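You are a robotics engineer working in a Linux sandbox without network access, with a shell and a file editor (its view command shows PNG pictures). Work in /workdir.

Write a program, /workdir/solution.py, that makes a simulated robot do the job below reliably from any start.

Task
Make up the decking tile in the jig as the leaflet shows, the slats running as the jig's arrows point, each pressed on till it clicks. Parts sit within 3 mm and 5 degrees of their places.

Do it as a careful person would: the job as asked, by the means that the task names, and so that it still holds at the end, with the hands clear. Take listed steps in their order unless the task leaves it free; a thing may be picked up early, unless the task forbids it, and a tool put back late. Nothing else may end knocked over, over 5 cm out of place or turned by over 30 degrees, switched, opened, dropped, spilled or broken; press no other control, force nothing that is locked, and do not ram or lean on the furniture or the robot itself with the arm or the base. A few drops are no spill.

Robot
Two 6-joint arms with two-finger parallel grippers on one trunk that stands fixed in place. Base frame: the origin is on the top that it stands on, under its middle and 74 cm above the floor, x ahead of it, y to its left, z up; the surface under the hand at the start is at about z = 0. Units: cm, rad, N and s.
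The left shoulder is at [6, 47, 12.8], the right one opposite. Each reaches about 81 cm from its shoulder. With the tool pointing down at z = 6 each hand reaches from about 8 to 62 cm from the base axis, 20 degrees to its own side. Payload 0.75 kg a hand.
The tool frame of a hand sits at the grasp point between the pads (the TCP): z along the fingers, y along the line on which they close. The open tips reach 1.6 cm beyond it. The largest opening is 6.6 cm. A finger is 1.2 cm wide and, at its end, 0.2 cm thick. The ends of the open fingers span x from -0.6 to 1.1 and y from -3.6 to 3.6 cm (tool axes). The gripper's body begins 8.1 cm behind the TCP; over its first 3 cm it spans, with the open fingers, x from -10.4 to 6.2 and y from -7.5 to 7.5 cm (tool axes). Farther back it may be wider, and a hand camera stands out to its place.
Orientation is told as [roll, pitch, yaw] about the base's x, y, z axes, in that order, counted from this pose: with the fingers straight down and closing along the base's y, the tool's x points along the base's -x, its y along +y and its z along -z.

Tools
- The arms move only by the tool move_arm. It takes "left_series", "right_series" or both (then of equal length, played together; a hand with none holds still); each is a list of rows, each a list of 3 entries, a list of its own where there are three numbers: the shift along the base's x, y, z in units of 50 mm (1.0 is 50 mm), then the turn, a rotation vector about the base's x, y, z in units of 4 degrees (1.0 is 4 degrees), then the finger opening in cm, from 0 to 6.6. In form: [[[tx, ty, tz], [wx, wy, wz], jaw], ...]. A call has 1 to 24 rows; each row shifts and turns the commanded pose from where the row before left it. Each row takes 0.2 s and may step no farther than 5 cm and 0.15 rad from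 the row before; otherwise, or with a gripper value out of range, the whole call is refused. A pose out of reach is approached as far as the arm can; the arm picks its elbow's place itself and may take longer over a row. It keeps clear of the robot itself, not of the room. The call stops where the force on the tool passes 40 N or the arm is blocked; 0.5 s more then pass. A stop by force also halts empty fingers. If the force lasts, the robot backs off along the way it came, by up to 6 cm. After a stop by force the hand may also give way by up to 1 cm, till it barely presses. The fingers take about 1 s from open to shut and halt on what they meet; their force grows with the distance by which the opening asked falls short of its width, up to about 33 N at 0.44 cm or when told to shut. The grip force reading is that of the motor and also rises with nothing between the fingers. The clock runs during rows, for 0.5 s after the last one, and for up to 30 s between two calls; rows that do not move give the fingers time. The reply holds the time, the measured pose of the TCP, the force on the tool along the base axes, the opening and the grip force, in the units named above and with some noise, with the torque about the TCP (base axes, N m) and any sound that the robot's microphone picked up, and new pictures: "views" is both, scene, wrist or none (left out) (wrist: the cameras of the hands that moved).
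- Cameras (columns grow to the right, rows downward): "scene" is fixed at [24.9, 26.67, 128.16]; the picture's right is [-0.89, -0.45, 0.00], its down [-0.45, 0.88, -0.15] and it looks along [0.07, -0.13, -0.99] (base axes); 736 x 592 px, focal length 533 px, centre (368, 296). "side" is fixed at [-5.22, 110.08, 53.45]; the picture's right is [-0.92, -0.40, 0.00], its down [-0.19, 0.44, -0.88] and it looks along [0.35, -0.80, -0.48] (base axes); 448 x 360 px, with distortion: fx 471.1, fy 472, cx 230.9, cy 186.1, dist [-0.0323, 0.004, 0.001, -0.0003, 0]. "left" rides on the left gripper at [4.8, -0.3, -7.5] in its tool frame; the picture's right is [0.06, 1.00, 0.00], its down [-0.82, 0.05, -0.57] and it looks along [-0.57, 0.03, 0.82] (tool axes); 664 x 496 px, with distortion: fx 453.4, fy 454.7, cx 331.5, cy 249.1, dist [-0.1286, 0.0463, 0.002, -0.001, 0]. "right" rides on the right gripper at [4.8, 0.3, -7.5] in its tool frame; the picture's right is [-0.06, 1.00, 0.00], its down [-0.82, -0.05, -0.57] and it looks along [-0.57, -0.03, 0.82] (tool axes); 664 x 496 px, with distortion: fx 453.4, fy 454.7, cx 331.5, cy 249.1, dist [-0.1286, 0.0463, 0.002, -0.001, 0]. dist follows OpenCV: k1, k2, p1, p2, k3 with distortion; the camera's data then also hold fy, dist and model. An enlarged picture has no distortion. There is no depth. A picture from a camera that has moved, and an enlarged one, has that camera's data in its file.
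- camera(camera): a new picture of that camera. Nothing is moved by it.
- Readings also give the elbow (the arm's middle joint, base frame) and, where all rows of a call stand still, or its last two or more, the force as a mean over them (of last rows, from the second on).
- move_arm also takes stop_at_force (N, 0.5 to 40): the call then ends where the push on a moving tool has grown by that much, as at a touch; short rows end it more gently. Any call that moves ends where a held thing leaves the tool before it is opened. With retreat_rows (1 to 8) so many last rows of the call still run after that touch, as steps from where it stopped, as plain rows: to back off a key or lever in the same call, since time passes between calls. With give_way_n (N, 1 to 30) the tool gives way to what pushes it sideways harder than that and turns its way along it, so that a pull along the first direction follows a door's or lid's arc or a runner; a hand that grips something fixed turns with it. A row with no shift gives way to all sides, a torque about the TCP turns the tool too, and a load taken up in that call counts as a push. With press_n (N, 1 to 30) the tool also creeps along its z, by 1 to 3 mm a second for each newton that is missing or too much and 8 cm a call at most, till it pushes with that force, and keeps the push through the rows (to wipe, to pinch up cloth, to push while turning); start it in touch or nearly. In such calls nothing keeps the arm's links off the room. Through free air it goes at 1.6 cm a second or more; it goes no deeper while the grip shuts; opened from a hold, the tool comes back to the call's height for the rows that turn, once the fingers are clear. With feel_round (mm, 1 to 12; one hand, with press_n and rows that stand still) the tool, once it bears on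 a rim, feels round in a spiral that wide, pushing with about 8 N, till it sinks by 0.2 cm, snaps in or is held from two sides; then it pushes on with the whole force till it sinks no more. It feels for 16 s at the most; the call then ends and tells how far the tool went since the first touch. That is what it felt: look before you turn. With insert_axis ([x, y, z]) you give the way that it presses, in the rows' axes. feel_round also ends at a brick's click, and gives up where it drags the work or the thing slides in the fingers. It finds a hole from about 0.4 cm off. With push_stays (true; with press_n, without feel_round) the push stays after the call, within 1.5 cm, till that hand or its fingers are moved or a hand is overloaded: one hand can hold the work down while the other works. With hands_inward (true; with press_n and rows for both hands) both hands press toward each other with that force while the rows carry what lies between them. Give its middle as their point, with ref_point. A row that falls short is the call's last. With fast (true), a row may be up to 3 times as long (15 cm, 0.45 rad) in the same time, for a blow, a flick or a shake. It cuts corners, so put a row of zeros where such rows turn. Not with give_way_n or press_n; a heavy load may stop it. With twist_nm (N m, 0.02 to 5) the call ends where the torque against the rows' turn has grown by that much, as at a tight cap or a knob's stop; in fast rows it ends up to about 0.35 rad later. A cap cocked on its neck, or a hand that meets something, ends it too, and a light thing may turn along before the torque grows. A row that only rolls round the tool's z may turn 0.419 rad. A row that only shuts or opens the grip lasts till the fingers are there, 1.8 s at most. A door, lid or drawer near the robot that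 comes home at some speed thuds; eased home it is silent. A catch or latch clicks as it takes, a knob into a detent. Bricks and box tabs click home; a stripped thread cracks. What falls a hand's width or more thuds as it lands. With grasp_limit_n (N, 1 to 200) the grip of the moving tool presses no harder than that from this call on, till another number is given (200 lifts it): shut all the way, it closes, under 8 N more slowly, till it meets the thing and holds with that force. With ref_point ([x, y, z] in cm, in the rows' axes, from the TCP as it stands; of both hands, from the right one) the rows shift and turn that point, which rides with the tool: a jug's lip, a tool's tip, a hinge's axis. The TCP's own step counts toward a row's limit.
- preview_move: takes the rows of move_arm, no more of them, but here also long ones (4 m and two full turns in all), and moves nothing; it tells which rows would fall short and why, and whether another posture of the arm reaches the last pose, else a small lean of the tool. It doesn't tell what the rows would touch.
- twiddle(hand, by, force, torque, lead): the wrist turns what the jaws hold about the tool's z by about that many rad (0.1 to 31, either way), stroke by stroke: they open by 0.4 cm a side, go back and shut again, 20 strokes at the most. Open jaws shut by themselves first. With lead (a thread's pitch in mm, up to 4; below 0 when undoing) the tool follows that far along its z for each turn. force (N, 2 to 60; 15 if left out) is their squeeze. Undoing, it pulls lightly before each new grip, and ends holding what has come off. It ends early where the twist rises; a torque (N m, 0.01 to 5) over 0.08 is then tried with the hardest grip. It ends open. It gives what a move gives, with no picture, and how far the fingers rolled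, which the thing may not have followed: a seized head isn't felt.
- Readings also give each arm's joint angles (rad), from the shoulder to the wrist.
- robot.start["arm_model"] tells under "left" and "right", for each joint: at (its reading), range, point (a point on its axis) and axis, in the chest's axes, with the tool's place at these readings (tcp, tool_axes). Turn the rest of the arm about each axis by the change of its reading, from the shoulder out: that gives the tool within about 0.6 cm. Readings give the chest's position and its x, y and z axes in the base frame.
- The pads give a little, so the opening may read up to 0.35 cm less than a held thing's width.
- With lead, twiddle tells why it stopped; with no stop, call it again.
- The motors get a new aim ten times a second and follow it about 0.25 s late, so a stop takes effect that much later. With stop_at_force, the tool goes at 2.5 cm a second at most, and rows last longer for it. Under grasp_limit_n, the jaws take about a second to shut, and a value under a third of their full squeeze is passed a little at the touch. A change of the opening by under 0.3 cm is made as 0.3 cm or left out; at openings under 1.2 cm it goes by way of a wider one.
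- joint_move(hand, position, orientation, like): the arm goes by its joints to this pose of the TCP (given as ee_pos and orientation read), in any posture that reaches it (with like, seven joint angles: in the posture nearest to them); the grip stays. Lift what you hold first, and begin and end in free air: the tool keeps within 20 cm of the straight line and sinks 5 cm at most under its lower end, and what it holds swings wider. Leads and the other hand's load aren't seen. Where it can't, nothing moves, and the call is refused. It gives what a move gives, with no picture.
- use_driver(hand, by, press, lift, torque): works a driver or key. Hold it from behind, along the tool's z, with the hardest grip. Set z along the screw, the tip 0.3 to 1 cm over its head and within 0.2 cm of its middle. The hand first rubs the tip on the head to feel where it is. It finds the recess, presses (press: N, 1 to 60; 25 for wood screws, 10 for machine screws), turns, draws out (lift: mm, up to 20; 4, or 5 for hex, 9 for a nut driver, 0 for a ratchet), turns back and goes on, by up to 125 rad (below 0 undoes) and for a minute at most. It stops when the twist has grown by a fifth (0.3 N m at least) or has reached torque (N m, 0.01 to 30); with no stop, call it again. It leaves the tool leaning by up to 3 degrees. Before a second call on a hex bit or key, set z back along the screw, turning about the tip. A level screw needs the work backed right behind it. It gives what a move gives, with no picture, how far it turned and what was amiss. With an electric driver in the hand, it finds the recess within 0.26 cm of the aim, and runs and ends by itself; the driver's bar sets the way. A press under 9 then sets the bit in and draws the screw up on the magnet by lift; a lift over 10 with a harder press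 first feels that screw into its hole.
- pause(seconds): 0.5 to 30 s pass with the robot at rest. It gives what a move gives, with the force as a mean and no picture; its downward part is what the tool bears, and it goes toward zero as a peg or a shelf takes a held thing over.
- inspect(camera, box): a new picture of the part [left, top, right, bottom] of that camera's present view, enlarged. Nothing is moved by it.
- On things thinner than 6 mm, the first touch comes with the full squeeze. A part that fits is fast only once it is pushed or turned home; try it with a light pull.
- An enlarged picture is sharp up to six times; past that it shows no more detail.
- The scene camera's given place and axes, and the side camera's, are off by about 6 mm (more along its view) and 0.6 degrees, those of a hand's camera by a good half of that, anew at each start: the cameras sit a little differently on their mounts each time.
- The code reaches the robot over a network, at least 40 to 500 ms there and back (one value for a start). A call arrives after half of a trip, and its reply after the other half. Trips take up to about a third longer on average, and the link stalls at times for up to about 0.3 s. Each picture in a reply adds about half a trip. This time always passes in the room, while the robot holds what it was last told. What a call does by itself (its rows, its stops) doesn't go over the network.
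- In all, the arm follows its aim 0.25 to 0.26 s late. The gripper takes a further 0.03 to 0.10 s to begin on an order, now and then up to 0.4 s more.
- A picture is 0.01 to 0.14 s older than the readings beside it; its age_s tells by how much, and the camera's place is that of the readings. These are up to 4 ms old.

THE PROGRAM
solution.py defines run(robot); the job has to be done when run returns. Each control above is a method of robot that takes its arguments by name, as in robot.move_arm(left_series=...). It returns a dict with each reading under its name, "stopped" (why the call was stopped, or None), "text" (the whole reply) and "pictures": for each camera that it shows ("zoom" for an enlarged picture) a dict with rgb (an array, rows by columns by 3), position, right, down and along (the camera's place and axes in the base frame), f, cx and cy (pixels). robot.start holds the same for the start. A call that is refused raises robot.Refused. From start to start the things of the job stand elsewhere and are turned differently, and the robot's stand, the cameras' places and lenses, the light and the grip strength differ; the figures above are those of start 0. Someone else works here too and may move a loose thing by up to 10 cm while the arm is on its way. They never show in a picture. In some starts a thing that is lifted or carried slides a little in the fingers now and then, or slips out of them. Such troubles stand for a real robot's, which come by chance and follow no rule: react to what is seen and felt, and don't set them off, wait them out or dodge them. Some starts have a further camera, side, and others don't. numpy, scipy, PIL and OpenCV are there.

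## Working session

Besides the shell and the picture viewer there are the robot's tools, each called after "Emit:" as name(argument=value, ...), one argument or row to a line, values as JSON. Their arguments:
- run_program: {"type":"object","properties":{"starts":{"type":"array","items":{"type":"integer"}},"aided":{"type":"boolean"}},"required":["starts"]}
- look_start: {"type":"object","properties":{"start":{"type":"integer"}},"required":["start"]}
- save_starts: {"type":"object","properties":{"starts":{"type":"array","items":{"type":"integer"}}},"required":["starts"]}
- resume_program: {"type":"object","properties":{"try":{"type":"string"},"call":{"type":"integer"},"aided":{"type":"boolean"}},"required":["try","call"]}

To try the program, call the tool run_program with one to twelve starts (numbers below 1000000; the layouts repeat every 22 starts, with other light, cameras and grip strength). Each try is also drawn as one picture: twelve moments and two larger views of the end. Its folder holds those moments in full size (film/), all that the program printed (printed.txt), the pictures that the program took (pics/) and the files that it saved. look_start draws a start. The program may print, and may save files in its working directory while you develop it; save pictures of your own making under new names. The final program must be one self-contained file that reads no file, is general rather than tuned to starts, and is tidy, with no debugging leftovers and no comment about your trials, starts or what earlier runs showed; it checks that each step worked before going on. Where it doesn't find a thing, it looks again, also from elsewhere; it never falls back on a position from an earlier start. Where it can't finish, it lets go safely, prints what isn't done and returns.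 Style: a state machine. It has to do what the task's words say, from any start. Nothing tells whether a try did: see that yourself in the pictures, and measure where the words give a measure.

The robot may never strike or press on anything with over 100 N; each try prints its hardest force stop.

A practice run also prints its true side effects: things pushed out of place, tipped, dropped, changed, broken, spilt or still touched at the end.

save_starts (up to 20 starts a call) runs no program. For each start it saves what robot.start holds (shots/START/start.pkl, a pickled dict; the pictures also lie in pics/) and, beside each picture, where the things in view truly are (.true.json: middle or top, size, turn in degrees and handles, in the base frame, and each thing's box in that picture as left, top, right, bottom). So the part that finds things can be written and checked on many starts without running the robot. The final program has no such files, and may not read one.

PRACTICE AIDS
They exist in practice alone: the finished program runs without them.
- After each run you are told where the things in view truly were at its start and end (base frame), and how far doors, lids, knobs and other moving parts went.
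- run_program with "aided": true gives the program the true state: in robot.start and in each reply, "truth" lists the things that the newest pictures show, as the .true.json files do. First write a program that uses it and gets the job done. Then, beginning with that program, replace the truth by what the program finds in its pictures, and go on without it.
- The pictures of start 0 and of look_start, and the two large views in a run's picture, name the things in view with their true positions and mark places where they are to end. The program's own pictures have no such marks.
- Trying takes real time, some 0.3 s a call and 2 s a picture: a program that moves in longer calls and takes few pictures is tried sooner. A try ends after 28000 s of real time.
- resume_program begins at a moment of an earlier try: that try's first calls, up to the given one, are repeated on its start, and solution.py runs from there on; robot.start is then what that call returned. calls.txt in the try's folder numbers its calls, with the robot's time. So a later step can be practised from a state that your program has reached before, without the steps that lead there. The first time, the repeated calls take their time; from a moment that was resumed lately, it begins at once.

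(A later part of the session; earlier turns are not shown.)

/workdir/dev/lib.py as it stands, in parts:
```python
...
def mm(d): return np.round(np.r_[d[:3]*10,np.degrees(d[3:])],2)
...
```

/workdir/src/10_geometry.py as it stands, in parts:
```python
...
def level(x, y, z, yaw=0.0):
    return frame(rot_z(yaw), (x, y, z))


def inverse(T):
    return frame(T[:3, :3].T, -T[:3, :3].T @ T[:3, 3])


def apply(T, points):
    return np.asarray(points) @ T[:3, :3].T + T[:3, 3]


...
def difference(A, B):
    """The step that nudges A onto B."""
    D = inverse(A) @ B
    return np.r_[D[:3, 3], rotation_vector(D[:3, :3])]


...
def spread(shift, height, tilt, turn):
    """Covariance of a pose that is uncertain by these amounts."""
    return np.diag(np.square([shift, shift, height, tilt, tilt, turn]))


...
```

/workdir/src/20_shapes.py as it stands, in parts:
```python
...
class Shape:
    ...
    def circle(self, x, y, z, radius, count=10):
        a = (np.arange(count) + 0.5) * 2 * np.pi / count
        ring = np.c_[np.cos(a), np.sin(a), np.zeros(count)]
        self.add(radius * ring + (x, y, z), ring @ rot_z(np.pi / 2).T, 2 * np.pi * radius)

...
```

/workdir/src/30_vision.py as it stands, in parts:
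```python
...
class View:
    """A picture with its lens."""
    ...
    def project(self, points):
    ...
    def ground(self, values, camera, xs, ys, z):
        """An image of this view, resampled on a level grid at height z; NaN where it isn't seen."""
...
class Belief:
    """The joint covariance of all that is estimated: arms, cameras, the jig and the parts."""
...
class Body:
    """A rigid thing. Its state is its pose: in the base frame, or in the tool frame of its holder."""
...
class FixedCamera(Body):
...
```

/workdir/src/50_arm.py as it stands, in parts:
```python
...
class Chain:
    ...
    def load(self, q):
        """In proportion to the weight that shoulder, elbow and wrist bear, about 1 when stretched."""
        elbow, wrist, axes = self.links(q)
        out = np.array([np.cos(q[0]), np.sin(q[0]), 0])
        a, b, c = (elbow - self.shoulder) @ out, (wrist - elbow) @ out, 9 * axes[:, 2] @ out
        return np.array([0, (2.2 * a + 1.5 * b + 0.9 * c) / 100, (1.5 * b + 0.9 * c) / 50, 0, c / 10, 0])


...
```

Emit:
run_program(
  starts=[12,13,14,15,16,17,18,19],
  aided=true,
)

```text
start 12: the program ran to its end; ended at 10 s after 2 calls; force stops 0; side effects: none; picture: runs/015_start12/film.png
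truly, at the start (base frame, cm): corner joiner middle [58.1, 39.0, 0.9], turned -81.0 degrees; tile mat middle [23.7, 56.6, 1.1], turned 174.0 degrees; tile mat middle [10.2, 23.1, 1.1], turned 55.0 degrees; tile mat middle [30.4, 33.0, 1.1], turned -68.0 degrees; tile mat middle [50.7, 53.1, 1.1], turned -154.0 degrees; dark slat middle [19.9, -9.4, 0.9], turned 126.0 degrees; pale slat middle [29.7, -31.2, 0.9], turned -91.0 degrees; dark slat middle [36.3, -24.1, 0.9], turned -86.0 degrees; dark slat middle [52.3, -11.4, 0.9], turned -90.0 degrees; pale slat middle [63.5, -22.1, 0.9], turned 35.0 degrees; dark slat middle [20.2, -27.6, 0.9], turned -100.0 degrees; dark slat middle [31.5, -10.3, 0.9], turned 119.0 degrees; pale slat middle [43.7, -14.2, 0.9], turned -105.0 degrees; dark slat middle [43.4, -29.3, 0.9], turned -89.0 degrees; dark slat middle [47.8, -44.2, 0.9], turned -152.0 degrees; pale slat middle [6.9, -22.1, 0.9], turned -57.0 degrees
truly, at the end (base frame, cm): corner joiner middle [58.1, 39.0, 0.9], turned -81.0 degrees; tile mat middle [23.7, 56.6, 1.1], turned 174.0 degrees; tile mat middle [10.2, 23.1, 1.1], turned 55.0 degrees; tile mat middle [30.4, 33.0, 1.1], turned -68.0 degrees; tile mat middle [50.7, 53.1, 1.1], turned -154.0 degrees; dark slat middle [19.9, -9.4, 0.9], turned 126.0 degrees; pale slat middle [29.7, -31.2, 0.9], turned -91.0 degrees; dark slat middle [36.3, -24.1, 0.9], turned -86.0 degrees; dark slat middle [52.3, -11.4, 0.9], turned -90.0 degrees; pale slat middle [63.5, -22.1, 0.9], turned 35.0 degrees; dark slat middle [20.2, -27.6, 0.9], turned -100.0 degrees; dark slat middle [31.5, -10.3, 0.9], turned 119.0 degrees; pale slat middle [43.7, -14.2, 0.9], turned -105.0 degrees; dark slat middle [43.4, -29.3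, 0.9], turned -89.0 degrees; dark slat middle [47.8, -44.2, 0.9], turned -152.0 degrees; pale slat middle [6.9, -22.1, 0.9], turned -57.0 degrees
['scene'] 16

start 13: the program ran to its end; ended at 10 s after 2 calls; force stops 0; side effects: none; picture: runs/015_start13/film.png
truly, at the start (base frame, cm): corner joiner middle [56.0, 36.5, 0.9], turned 30.0 degrees; tile mat middle [24.2, 58.8, 1.1], turned 129.0 degrees; tile mat middle [22.5, 30.1, 1.1], turned 105.0 degrees; tile mat middle [42.8, 33.0, 1.1], turned -178.0 degrees; tile mat middle [57.4, 52.1, 1.1], turned 85.0 degrees; dark slat middle [13.7, -12.5, 0.9], turned 161.0 degrees; pale slat middle [29.0, -35.3, 0.9], turned 105.0 degrees; dark slat middle [36.5, -29.6, 0.9], turned -83.0 degrees; dark slat middle [55.5, -13.5, 0.9], turned -92.0 degrees; pale slat middle [63.3, -24.7, 0.9], turned 72.0 degrees; dark slat middle [13.1, -27.0, 0.9], turned 95.0 degrees; dark slat middle [30.8, -13.4, 0.9], turned -95.0 degrees; pale slat middle [41.2, -12.2, 0.9], turned -31.0 degrees; dark slat middle [42.5, -28.1, 0.9], turned 89.0 degrees; dark slat middle [54.5, -28.8, 0.9], turned -90.0 degrees; pale slat middle [14.2, 6.4, 0.9], turned -58.0 degrees
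truly, at the end (base frame, cm): corner joiner middle [56.0, 36.5, 0.9], turned 30.0 degrees; tile mat middle [24.2, 58.8, 1.1], turned 129.0 degrees; tile mat middle [22.5, 30.1, 1.1], turned 105.0 degrees; tile mat middle [42.8, 33.0, 1.1], turned -178.0 degrees; tile mat middle [57.4, 52.1, 1.1], turned 85.0 degrees; dark slat middle [13.7, -12.5, 0.9], turned 161.0 degrees; pale slat middle [29.0, -35.3, 0.9], turned 105.0 degrees; dark slat middle [36.5, -29.6, 0.9], turned -83.0 degrees; dark slat middle [55.5, -13.5, 0.9], turned -92.0 degrees; pale slat middle [63.3, -24.7, 0.9], turned 72.0 degrees; dark slat middle [13.1, -27.0, 0.9], turned 95.0 degrees; dark slat middle [30.8, -13.4, 0.9], turned -95.0 degrees; pale slat middle [41.2, -12.2, 0.9], turned -31.0 degrees; dark slat middle [42.5, -28.1, 0.9], turned 89.0 degrees; dark slat middle [54.5, -28.8, 0.9], turned -90.0 degrees; pale slat middle [14.2, 6.4, 0.9], turned -58.0 degrees
['scene'] 16

start 14: the program ran to its end; ended at 10 s after 3 calls; force stops 0; side effects: none; picture: runs/015_start14/film.png
truly, at the start (base frame, cm): corner joiner middle [58.9, 24.0, 0.9], turned 50.0 degrees; tile mat middle [16.3, 31.6, 1.1], turned 55.0 degrees; tile mat middle [16.0, 12.8, 1.1], turned -64.0 degrees; tile mat middle [49.3, 10.1, 1.1], turned 178.0 degrees; tile mat middle [37.6, 26.7, 1.1], turned 70.0 degrees; dark slat middle [12.6, -13.9, 0.9], turned -39.0 degrees; pale slat middle [29.5, -46.2, 0.9], turned -166.0 degrees; dark slat middle [39.0, -59.5, 0.9], turned -115.0 degrees; dark slat middle [64.3, -36.0, 0.9], turned 8.0 degrees; pale slat middle [53.2, -32.6, 0.9], turned -86.0 degrees; dark slat middle [19.8, -58.1, 0.9], turned -37.0 degrees; dark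 slat middle [21.0, -29.9, 0.9], turned -74.0 degrees; pale slat middle [42.9, -31.1, 0.9], turned -88.0 degrees; dark slat middle [51.5, -49.0, 0.9], turned -177.0 degrees; dark slat middle [67.9, -47.0, 0.9], turned -106.0 degrees; pale slat middle [29.3, -34.6, 0.9], turned -82.0 degrees
truly, at the end (base frame, cm): corner joiner middle [58.9, 24.0, 0.9], turned 50.0 degrees; tile mat middle [16.3, 31.6, 1.1], turned 55.0 degrees; tile mat middle [16.0, 12.8, 1.1], turned -64.0 degrees; tile mat middle [49.3, 10.1, 1.1], turned 178.0 degrees; tile mat middle [37.6, 26.7, 1.1], turned 70.0 degrees; dark slat middle [12.6, -13.9, 0.9], turned -39.0 degrees; pale slat middle [29.5, -46.2, 0.9], turned -166.0 degrees; dark slat middle [39.0, -59.5, 0.9], turned -115.0 degrees; dark slat middle [64.3, -36.0, 0.9], turned 8.0 degrees; pale slat middle [53.2, -32.6, 0.9], turned -86.0 degrees; dark slat middle [19.8, -58.1, 0.9], turned -37.0 degrees; dark slat middle [21.0, -29.9, 0.9], turned -74.0 degrees; pale slat middle [42.9, -31.1, 0.9], turned -88.0 degrees; dark slat middle [51.5, -49.0, 0.9], turned -177.0 degrees; dark slat middle [67.9, -47.0, 0.9], turned -106.0 degrees; pale slat middle [29.3, -34.6, 0.9], turned -82.0 degrees
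['scene'] 16

start 15: the program ran to its end; ended at 10 s after 2 calls; force stops 0; side effects: none; picture: runs/015_start15/film.png
truly, at the start (base frame, cm): corner joiner middle [63.5, 41.4, 0.9], turned 37.0 degrees; tile mat middle [28.0, 51.4, 1.1], turned -167.0 degrees; tile mat middle [15.4, 27.6, 1.1], turned 14.0 degrees; tile mat middle [36.4, 31.8, 1.1], turned 20.0 degrees; tile mat middle [48.5, 55.4, 1.1], turned -4.0 degrees; dark slat middle [23.6, -10.3, 0.9], turned 80.0 degrees; pale slat middle [28.3, -33.6, 0.9], turned -90.0 degrees; dark slat middle [35.8, -27.1, 0.9], turned -91.0 degrees; dark slat middle [50.4, -10.6, 0.9], turned -79.0 degrees; pale slat middle [42.0, -14.6, 0.9], turned 84.0 degrees; dark slat middle [16.8, -30.7, 0.9], turned -169.0 degrees; dark slat middle [4.0, -10.0, 0.9], turned 166.0 degrees; pale slat middle [64.5, -29.1, 0.9], turned 82.0 degrees; dark slat middle [42.4, -28.9, 0.9], turned -94.0 degrees; dark slat middle [57.4, -25.6, 0.9], turned -86.0 degrees; pale slat middle [35.0, -10.8, 0.9], turned -87.0 degrees
truly, at the end (base frame, cm): corner joiner middle [63.5, 41.4, 0.9], turned 37.0 degrees; tile mat middle [28.0, 51.4, 1.1], turned -167.0 degrees; tile mat middle [15.4, 27.6, 1.1], turned 14.0 degrees; tile mat middle [36.4, 31.8, 1.1], turned 20.0 degrees; tile mat middle [48.5, 55.4, 1.1], turned -4.0 degrees; dark slat middle [23.6, -10.3, 0.9], turned 80.0 degrees; pale slat middle [28.3, -33.6, 0.9], turned -90.0 degrees; dark slat middle [35.8, -27.1, 0.9], turned -91.0 degrees; dark slat middle [50.4, -10.6, 0.9], turned -79.0 degrees; pale slat middle [42.0, -14.6, 0.9], turned 84.0 degrees; dark slat middle [16.8, -30.7, 0.9], turned -169.0 degrees; dark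 slat middle [4.0, -10.0, 0.9], turned 166.0 degrees; pale slat middle [64.5, -29.1, 0.9], turned 82.0 degrees; dark slat middle [42.4, -28.9, 0.9], turned -94.0 degrees; dark slat middle [57.4, -25.6, 0.9], turned -86.0 degrees; pale slat middle [35.0, -10.8, 0.9], turned -87.0 degrees
['scene'] 16

start 16: the program ran to its end; ended at 10 s after 2 calls; force stops 0; side effects: none; picture: runs/015_start16/film.png
truly, at the start (base frame, cm): corner joiner middle [56.5, 32.4, 0.9], turned -51.0 degrees; tile mat middle [27.8, 43.7, 1.1], turned -4.0 degrees; tile mat middle [13.2, 21.2, 1.1], turned -13.0 degrees; tile mat middle [37.2, 27.1, 1.1], turned -62.0 degrees; tile mat middle [47.3, 46.1, 1.1], turned -174.0 degrees; dark slat middle [12.6, -13.0, 0.9], turned 86.0 degrees; pale slat middle [26.7, -39.4, 0.9], turned -107.0 degrees; dark slat middle [35.8, -38.8, 0.9], turned -89.0 degrees; dark slat middle [60.0, -37.3, 0.9], turned 160.0 degrees; pale slat middle [52.8, -24.7, 0.9], turned 55.0 degrees; dark slat middle [24.3, -26.7, 0.9], turned 31.0 degrees; dark slat middle [18.0, 5.2, 0.9], turned 78.0 degrees; pale slat middle [41.6, -24.8, 0.9], turned -86.0 degrees; dark slat middle [42.3, -38.7, 0.9], turned -92.0 degrees; dark slat middle [59.0, -47.8, 0.9], turned -16.0 degrees; pale slat middle [35.2, -21.1, 0.9], turned -83.0 degrees
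truly, at the end (base frame, cm): corner joiner middle [56.5, 32.4, 0.9], turned -51.0 degrees; tile mat middle [27.8, 43.7, 1.1], turned -4.0 degrees; tile mat middle [13.2, 21.2, 1.1], turned -13.0 degrees; tile mat middle [37.2, 27.1, 1.1], turned -62.0 degrees; tile mat middle [47.3, 46.1, 1.1], turned -174.0 degrees; dark slat middle [12.6, -13.0, 0.9], turned 86.0 degrees; pale slat middle [26.7, -39.4, 0.9], turned -107.0 degrees; dark slat middle [35.8, -38.8, 0.9], turned -89.0 degrees; dark slat middle [60.0, -37.3, 0.9], turned 160.0 degrees; pale slat middle [52.8, -24.7, 0.9], turned 55.0 degrees; dark slat middle [24.3, -26.7, 0.9], turned 31.0 degrees; dark slat middle [18.0, 5.2, 0.9], turned 78.0 degrees; pale slat middle [41.6, -24.8, 0.9], turned -86.0 degrees; dark slat middle [42.3, -38.7, 0.9], turned -92.0 degrees; dark slat middle [59.0, -47.8, 0.9], turned -16.0 degrees; pale slat middle [35.2, -21.1, 0.9], turned -83.0 degrees
['scene'] 16

start 17: the program ran to its end; ended at 10 s after 2 calls; force stops 0; side effects: none; picture: runs/015_start17/film.png
truly, at the start (base frame, cm): corner joiner middle [53.6, 22.1, 0.9], turned 96.0 degrees; tile mat middle [29.3, 46.9, 1.1], turned -134.0 degrees; tile mat middle [25.5, 21.3, 1.1], turned 76.0 degrees; tile mat middle [41.8, 21.8, 1.1], turned -97.0 degrees; tile mat middle [63.3, 37.6, 1.1], turned -137.0 degrees; dark slat middle [23.6, -22.2, 0.9], turned -92.0 degrees; pale slat middle [16.7, -14.8, 0.9], turned 105.0 degrees; dark slat middle [33.1, -36.5, 0.9], turned 43.0 degrees; dark slat middle [62.8, -26.1, 0.9], turned -4.0 degrees; pale slat middle [50.2, -23.2, 0.9], turned 82.0 degrees; dark slat middle [13.8, -29.6, 0.9], turned -36.0 degrees; dark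 slat middle [29.4, -23.4, 0.9], turned -92.0 degrees; pale slat middle [66.8, -37.2, 0.9], turned 78.0 degrees; dark slat middle [42.8, -35.7, 0.9], turned -88.0 degrees; dark slat middle [57.5, -38.9, 0.9], turned -100.0 degrees; pale slat middle [42.2, -20.9, 0.9], turned -80.0 degrees
truly, at the end (base frame, cm): corner joiner middle [53.6, 22.1, 0.9], turned 96.0 degrees; tile mat middle [29.3, 46.9, 1.1], turned -134.0 degrees; tile mat middle [25.5, 21.3, 1.1], turned 76.0 degrees; tile mat middle [41.8, 21.8, 1.1], turned -97.0 degrees; tile mat middle [63.3, 37.6, 1.1], turned -137.0 degrees; dark slat middle [23.6, -22.2, 0.9], turned -92.0 degrees; pale slat middle [16.7, -14.8, 0.9], turned 105.0 degrees; dark slat middle [33.1, -36.5, 0.9], turned 43.0 degrees; dark slat middle [62.8, -26.1, 0.9], turned -4.0 degrees; pale slat middle [50.2, -23.2, 0.9], turned 82.0 degrees; dark slat middle [13.8, -29.6, 0.9], turned -36.0 degrees; dark slat middle [29.4, -23.4, 0.9], turned -92.0 degrees; pale slat middle [66.8, -37.2, 0.9], turned 78.0 degrees; dark slat middle [42.8, -35.7, 0.9], turned -88.0 degrees; dark slat middle [57.5, -38.9, 0.9], turned -100.0 degrees; pale slat middle [42.2, -20.9, 0.9], turned -80.0 degrees
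['scene'] 16

start 18: the program ran to its end; ended at 9 s after 2 calls; force stops 0; side effects: none; picture: runs/015_start18/film.png
truly, at the start (base frame, cm): corner joiner middle [61.9, 27.8, 0.9], turned 71.0 degrees; tile mat middle [25.8, 40.5, 1.1], turned -171.0 degrees; tile mat middle [20.1, 14.4, 1.1], turned 15.0 degrees; tile mat middle [39.8, 16.5, 1.1], turned -93.0 degrees; tile mat middle [50.7, 43.3, 1.1], turned 179.0 degrees; dark slat middle [2.9, -27.4, 0.9], turned 68.0 degrees; pale slat middle [29.8, -41.2, 0.9], turned 95.0 degrees; dark slat middle [36.8, -42.5, 0.9], turned -87.0 degrees; dark slat middle [55.3, -24.4, 0.9], turned -88.0 degrees; pale slat middle [48.6, -26.8, 0.9], turned -91.0 degrees; dark slat middle [23.9, -54.6, 0.9], turned -150.0 degrees; dark slat middle [15.6, -3.0, 0.9], turned -86.0 degrees; pale slat middle [42.2, -28.0, 0.9], turned -89.0 degrees; dark slat middle [70.6, -41.8, 0.9], turned -78.0 degrees; dark slat middle [57.6, -46.9, 0.9], turned -59.0 degrees; pale slat middle [16.9, -18.0, 0.9], turned 117.0 degrees
truly, at the end (base frame, cm): corner joiner middle [61.9, 27.8, 0.9], turned 71.0 degrees; tile mat middle [25.8, 40.5, 1.1], turned -171.0 degrees; tile mat middle [20.1, 14.4, 1.1], turned 15.0 degrees; tile mat middle [39.8, 16.5, 1.1], turned -93.0 degrees; tile mat middle [50.7, 43.3, 1.1], turned 179.0 degrees; dark slat middle [2.9, -27.4, 0.9], turned 68.0 degrees; pale slat middle [29.8, -41.2, 0.9], turned 95.0 degrees; dark slat middle [36.8, -42.5, 0.9], turned -87.0 degrees; dark slat middle [55.3, -24.4, 0.9], turned -88.0 degrees; pale slat middle [48.6, -26.8, 0.9], turned -91.0 degrees; dark slat middle [23.9, -54.6, 0.9], turned -150.0 degrees; dark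 slat middle [15.6, -3.0, 0.9], turned -86.0 degrees; pale slat middle [42.2, -28.0, 0.9], turned -89.0 degrees; dark slat middle [70.6, -41.8, 0.9], turned -78.0 degrees; dark slat middle [57.6, -46.9, 0.9], turned -59.0 degrees; pale slat middle [16.9, -18.0, 0.9], turned 117.0 degrees
['scene'] 16

start 19: the program ran to its end; ended at 9 s after 2 calls; force stops 0; side effects: none; picture: runs/015_start19/film.png
truly, at the start (base frame, cm): corner joiner middle [51.7, 37.6, 0.9], turned 0.0 degrees; tile mat middle [23.0, 54.7, 1.1], turned -139.0 degrees; tile mat middle [-0.5, 25.9, 1.1], turned 53.0 degrees; tile mat middle [25.8, 35.5, 1.1], turned -86.0 degrees; tile mat middle [48.9, 50.4, 1.1], turned 8.0 degrees; dark slat middle [3.2, -11.8, 0.9], turned -2.0 degrees; pale slat middle [19.1, -33.3, 0.9], turned -98.0 degrees; dark slat middle [25.2, -28.1, 0.9], turned -92.0 degrees; dark slat middle [61.5, -28.0, 0.9], turned 90.0 degrees; pale slat middle [36.0, -12.5, 0.9], turned -106.0 degrees; dark slat middle [-2.2, -23.6, 0.9], turned -75.0 degrees; dark slat middle [16.2, -10.7, 0.9], turned -74.0 degrees; pale slat middle [49.6, -22.4, 0.9], turned -2.0 degrees; dark slat middle [32.4, -29.0, 0.9], turned -99.0 degrees; dark slat middle [53.5, -32.2, 0.9], turned -92.0 degrees; pale slat middle [29.0, -10.5, 0.9], turned -88.0 degrees
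truly, at the end (base frame, cm): corner joiner middle [51.7, 37.6, 0.9], turned 0.0 degrees; tile mat middle [23.0, 54.7, 1.1], turned -139.0 degrees; tile mat middle [-0.5, 25.9, 1.1], turned 53.0 degrees; tile mat middle [25.8, 35.5, 1.1], turned -86.0 degrees; tile mat middle [48.9, 50.4, 1.1], turned 8.0 degrees; dark slat middle [3.2, -11.8, 0.9], turned -2.0 degrees; pale slat middle [19.1, -33.3, 0.9], turned -98.0 degrees; dark slat middle [25.2, -28.1, 0.9], turned -92.0 degrees; dark slat middle [61.5, -28.0, 0.9], turned 90.0 degrees; pale slat middle [36.0, -12.5, 0.9], turned -106.0 degrees; dark slat middle [-2.2, -23.6, 0.9], turned -75.0 degrees; dark slat middle [16.2, -10.7, 0.9], turned -74.0 degrees; pale slat middle [49.6, -22.4, 0.9], turned -2.0 degrees; dark slat middle [32.4, -29.0, 0.9], turned -99.0 degrees; dark slat middle [53.5, -32.2, 0.9], turned -92.0 degrees; pale slat middle [29.0, -10.5, 0.9], turned -88.0 degrees
['scene'] 16
```

```bash
cd /workdir; mkdir -p surv; for d in runs/01[345]_start*; do s=${d##*start}; cp $d/survey.pkl surv/$s.pkl; done
python - <<'E'
import pickle,cv2,numpy as np
for name,ss in (('a',range(0,12)),('b',range(12,20))):
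    ims=[]
    for s in ss:
        im=pickle.load(open(f'surv/{s}.pkl','rb'))['pictures']['scene']['rgb'][...,::-1]
        im=cv2.resize(im,(490,394),interpolation=cv2.INTER_AREA); cv2.putText(im,str(s),(5,25),0,.9,(0,255,255),2); ims.append(im)
    cv2.imwrite(f'tmp/{name}.png',np.vstack([np.hstack(ims[k:k+4]) for k in range(0,len(ims),4)]))
E
```

```text
(no output)
```

View /workdir/tmp/a.png

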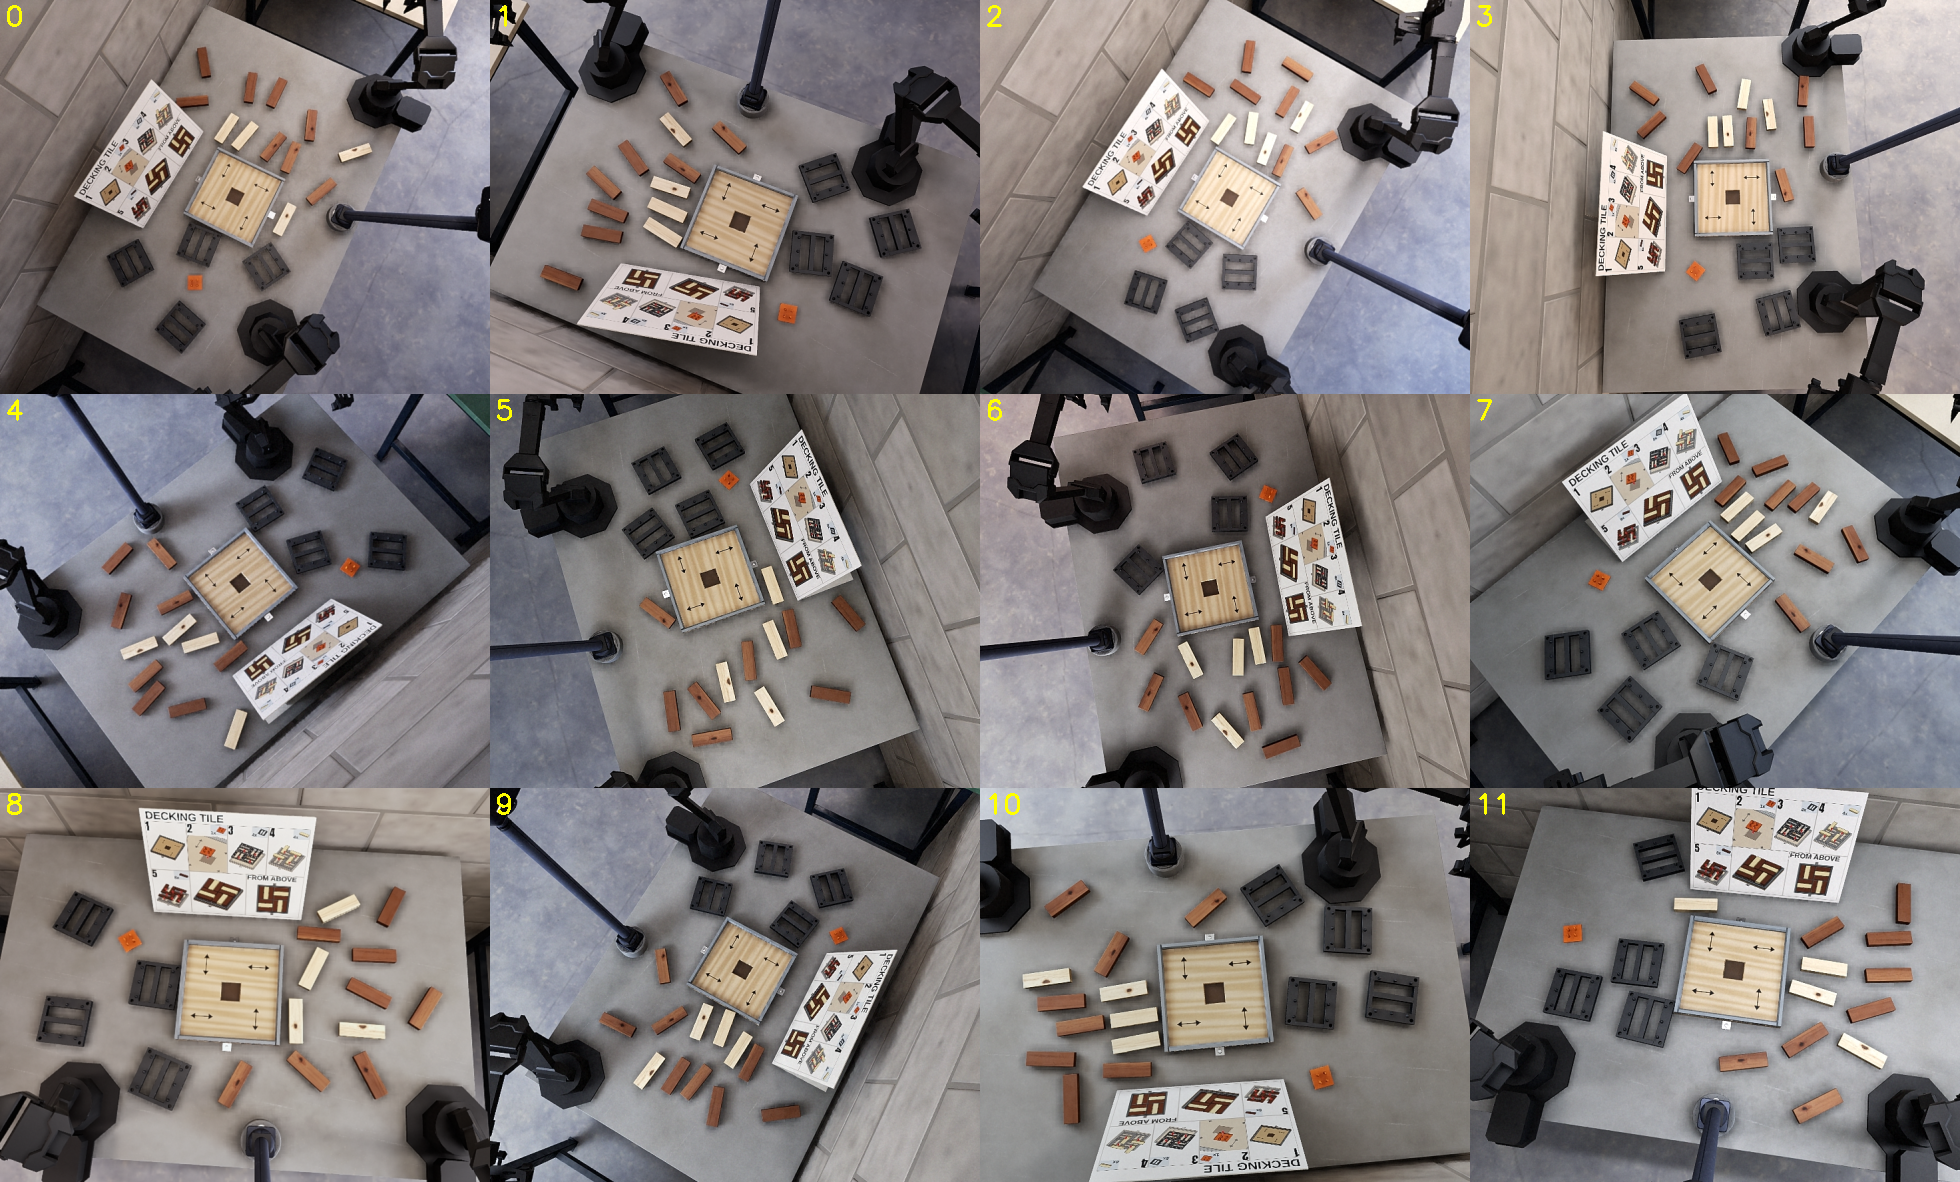

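View /workdir/tmp/b.png

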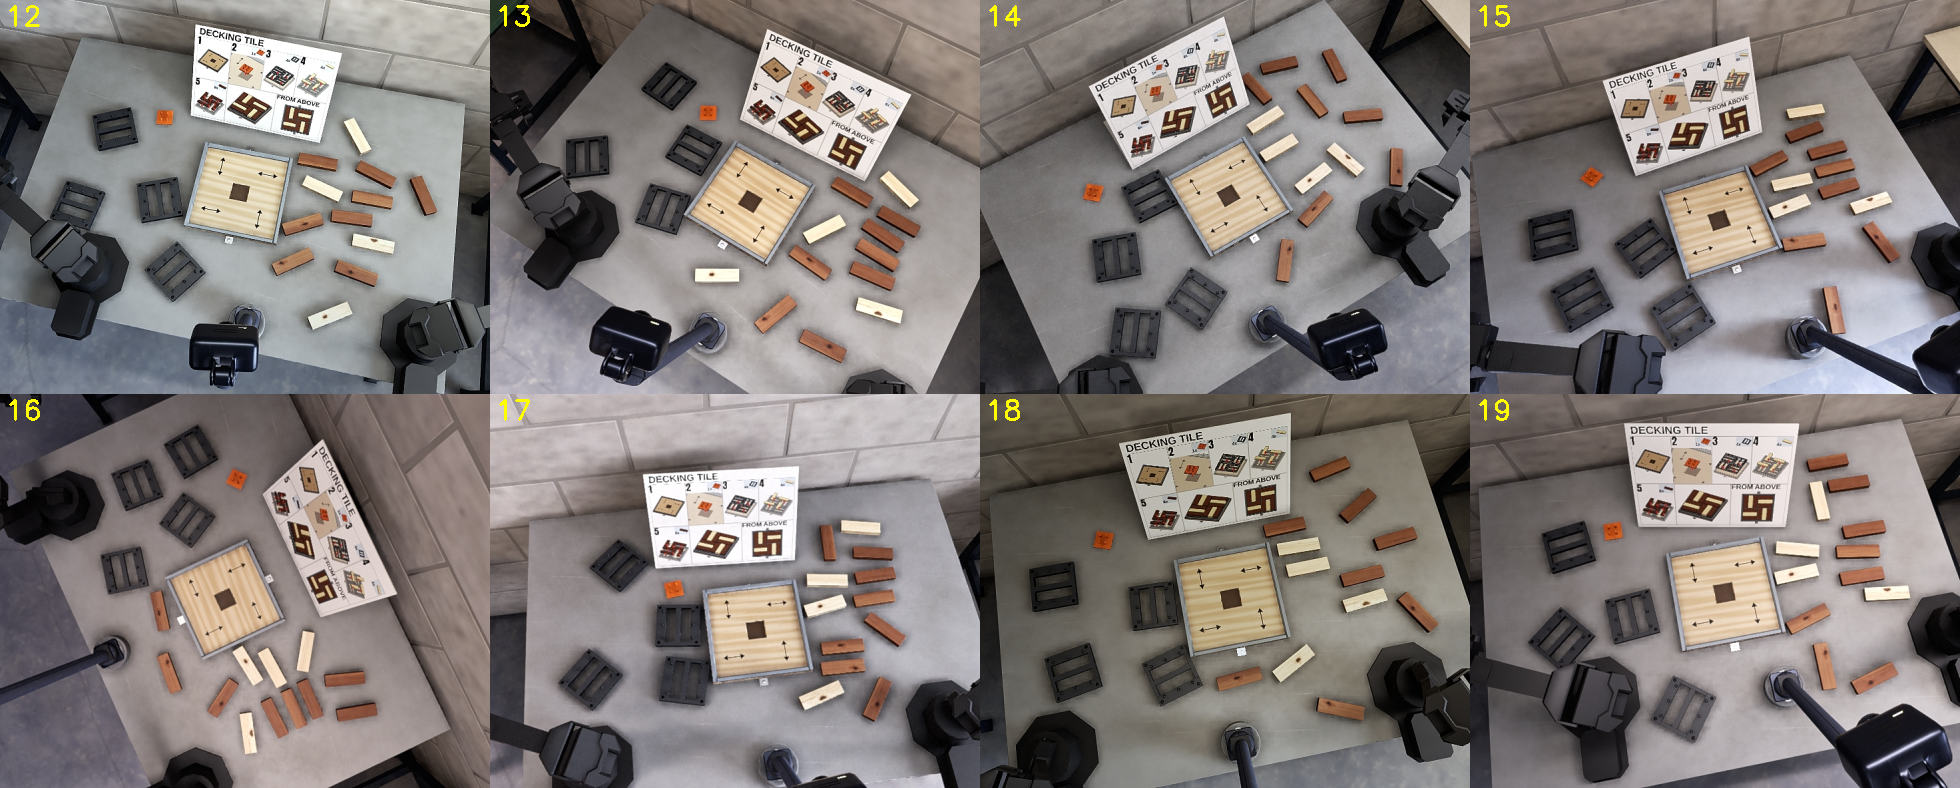

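```bash
cd /workdir; cat > tmp/det.py <<'E'
import sys,json; sys.path.insert(0,'dev')
from lib import *
K={'corner joiner':'joiner','tile mat':'mat','dark slat':'dark','pale slat':'pale'}
def load(s):
    d=pickle.load(open(f'/workdir/surv/{s}.pkl','rb'))
    return View(d['pictures']['scene']),[(K[t['name']],level(*t['centre'][:2],0,np.radians(t['yaw']))) for t in d['truth']]
if __name__=='__main__':
  D={k:[] for k in K.values()}
  for s in range(20):
    v,tr=load(s); B=Belief(); cam=FixedCamera(B,'c',None,v.given_pose,spread(.6,1,.011,.011))
    bs=[Body(B,k,SHAPES[k],T,spread(.05,.01,.001,.01)) for k,T in tr]
    r=fit(v,cam,bs,seek=[bs]); print(s,mm(difference(v.given_pose,cam.state)),{k:np.round(min(r[b][0] for b in bs if b.kind==k),2).item() for k in D})
    L=np.log(cv2.GaussianBlur(v.rgb,(0,0),.7)+6)
    for b in bs:
        u=v.project(apply(inverse(cam.state)@b.pose,b.shape.probes)).astype('f4'); c=cv2.remap(L,u,None,cv2.INTER_LINEAR)
        D[b.kind].append((np.median(c[:,0],0)-np.median(c[:,1:].reshape(-1,3),0)))
  for k,d in D.items():
    d=np.array(d); f=np.c_[d[:,0]-d[:,1],d[:,1]-d[:,2],d.mean(1)]; print(k,'a,b,lum pct 0,5,50,95,100\n',np.percentile(f,[0,5,50,95,100],axis=0).T)
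  pickle.dump(D,open('tmp/D.pkl','wb'))
E
python tmp/det.py; cat runs/002_start0/pics/001_zoom.json runs/002_start0/pics/000_scene.json
```

```text
0 [-0.34 -1.55 -4.29  0.34  0.06  0.73] {'joiner': 0.92, 'mat': 0.92, 'dark': 0.95, 'pale': 0.98}
1 [-2.35  1.5   2.45 -0.02 -0.01  0.41] {'joiner': 0.96, 'mat': 0.95, 'dark': 0.97, 'pale': 0.99}
2 [ 0.64  3.77  9.52  0.01 -0.31  0.35] {'joiner': 0.92, 'mat': 0.94, 'dark': 0.97, 'pale': 0.98}
3 [-1.13  0.91  7.24  0.37 -0.41 -0.05] {'joiner': 0.94, 'mat': 0.86, 'dark': 0.99, 'pale': 0.98}
4 [ 3.06  0.23 -1.28  0.45 -0.44  0.38] {'joiner': 0.98, 'mat': 0.9, 'dark': 0.99, 'pale': 0.99}
5 [ 1.5   1.59 -7.31 -0.32 -0.27  0.86] {'joiner': 0.96, 'mat': 0.97, 'dark': 0.99, 'pale': 0.99}
6 [ 5.01 -8.87 -4.49  0.24  0.53 -0.37] {'joiner': 0.96, 'mat': 0.91, 'dark': 0.99, 'pale': 0.99}
7 [-0.78 -2.83 -2.68 -0.59 -0.01 -0.06] {'joiner': 0.97, 'mat': 0.94, 'dark': 0.99, 'pale': 0.9}
8 [ 0.08  5.72  4.82 -0.12 -0.04 -0.06] {'joiner': 0.94, 'mat': 0.96, 'dark': 0.99, 'pale': 0.84}
9 [ -2.29  -0.48 -12.25   0.22   0.04   0.83] {'joiner': 0.95, 'mat': 0.95, 'dark': 1.0, 'pale': 0.99}
10 [ 4.37  5.04  7.    0.65  0.32 -0.09] {'joiner': 0.97, 'mat': 0.93, 'dark': 1.0, 'pale': 0.98}
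11 [ 0.02  9.62 -1.97 -0.24 -0.15  0.21] {'joiner': 0.93, 'mat': 0.98, 'dark': 0.99, 'pale': 0.99}
12 [-0.73  3.35  2.35  0.12  0.18  0.83] {'joiner': 0.95, 'mat': 0.96, 'dark': 0.99, 'pale': 0.93}
13 [-4.19  3.27  1.8   0.76 -0.22  0.39] {'joiner': 0.94, 'mat': 0.96, 'dark': 1.0, 'pale': 0.93}
14 [-0.62 -1.72  3.15  0.68 -0.42 -0.25] {'joiner': 0.96, 'mat': 0.96, 'dark': 0.94, 'pale': 0.78}
15 [-5.63  7.31 -9.43  0.29  0.53 -0.19] {'joiner': 0.95, 'mat': 0.95, 'dark': 0.99, 'pale': 0.88}
16 [ 5.14 -2.9   2.96 -0.41  0.06  0.23] {'joiner': 0.97, 'mat': 0.96, 'dark': 0.99, 'pale': 1.0}
17 [ 0.8  -0.77  3.81  0.43  0.66  0.1 ] {'joiner': 0.92, 'mat': 0.92, 'dark': 0.99, 'pale': 0.8}
18 [ 0.75 -1.46  7.75  0.09 -0.49  0.22] {'joiner': 0.94, 'mat': 0.95, 'dark': 1.0, 'pale': 0.88}
19 [-7.55 -0.79 -1.46  0.37  0.03 -0.17] {'joiner': 0.94, 'mat': 0.96, 'dark': 0.99, 'pale': 0.95}
joiner a,b,lum pct 0,5,50,95,100
 [[ 0.5   0.52  0.67  0.73  0.78]
 [ 0.62  0.64  0.87  0.98  1.03]
 [-0.32 -0.32 -0.22 -0.11 -0.1 ]]
mat a,b,lum pct 0,5,50,95,100
 [[-0.07 -0.06 -0.03 -0.01  0.01]
 [-0.13 -0.11 -0.07 -0.05 -0.03]
 [-0.51 -0.48 -0.23 -0.01  0.13]]
dark a,b,lum pct 0,5,50,95,100
 [[ 0.13  0.19  0.32  0.41  0.46]
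 [ 0.11  0.16  0.26  0.31  0.33]
 [-0.4  -0.26 -0.06  0.17  0.3 ]]
pale a,b,lum pct 0,5,50,95,100
 [[-0.06 -0.04  0.01  0.05  0.06]
 [-0.01  0.03  0.08  0.13  0.16]
 [ 0.3   0.43  0.61  0.93  1.15]]
{"position": [24.9, 26.67, 128.16], "right": [-0.8912, -0.4536, 0.0], "down": [-0.4485, 0.881, -0.1507], "along": [0.0684, -0.1343, -0.9886], "f": 1315.8, "cx": 733.1, "cy": 458.8, "age_s": 0.1}{"position": [24.9, 26.67, 128.16], "right": [-0.8912, -0.4536, 0.0], "down": [-0.4485, 0.881, -0.1507], "along": [0.0684, -0.1343, -0.9886], "f": 533.4, "cx": 368.0, "cy": 296.0, "age_s": 0.126}
```

```bash
cd /workdir; cat > tmp/base.py <<'E'
from det import *
ims=[]
for s in (0,1,6,10):
    v,tr=load(s); B=Belief(); cam=FixedCamera(B,'c',None,v.given_pose,spread(.6,1,.011,.011))
    bs=[Body(B,k,SHAPES[k],T,spread(.05,.01,.001,.01)) for k,T in tr]; fit(v,cam,bs,seek=[bs])
    for c in ((6,47),(6,-47),(0,0)):
        xs,ys=c[0]+np.arange(-20,20,.125),c[1]+np.arange(-20,20,.125)
        g=np.nan_to_num(v.ground(v.rgb,cam.state,xs,ys,1)); g=(255*(g/255)**.45).astype('u1')[::-1,::-1].copy()
        for r in (4,6,8,10,12): cv2.circle(g,(160,160),r*8,(0,255,0) if r==10 else (255,255,0),1)
        ims.append(g)
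cv2.imwrite('tmp/a.png',np.vstack([np.hstack(ims[k::3]) for k in range(3)])[...,::-1])
E
python tmp/base.py
```

```text
(no output)
```

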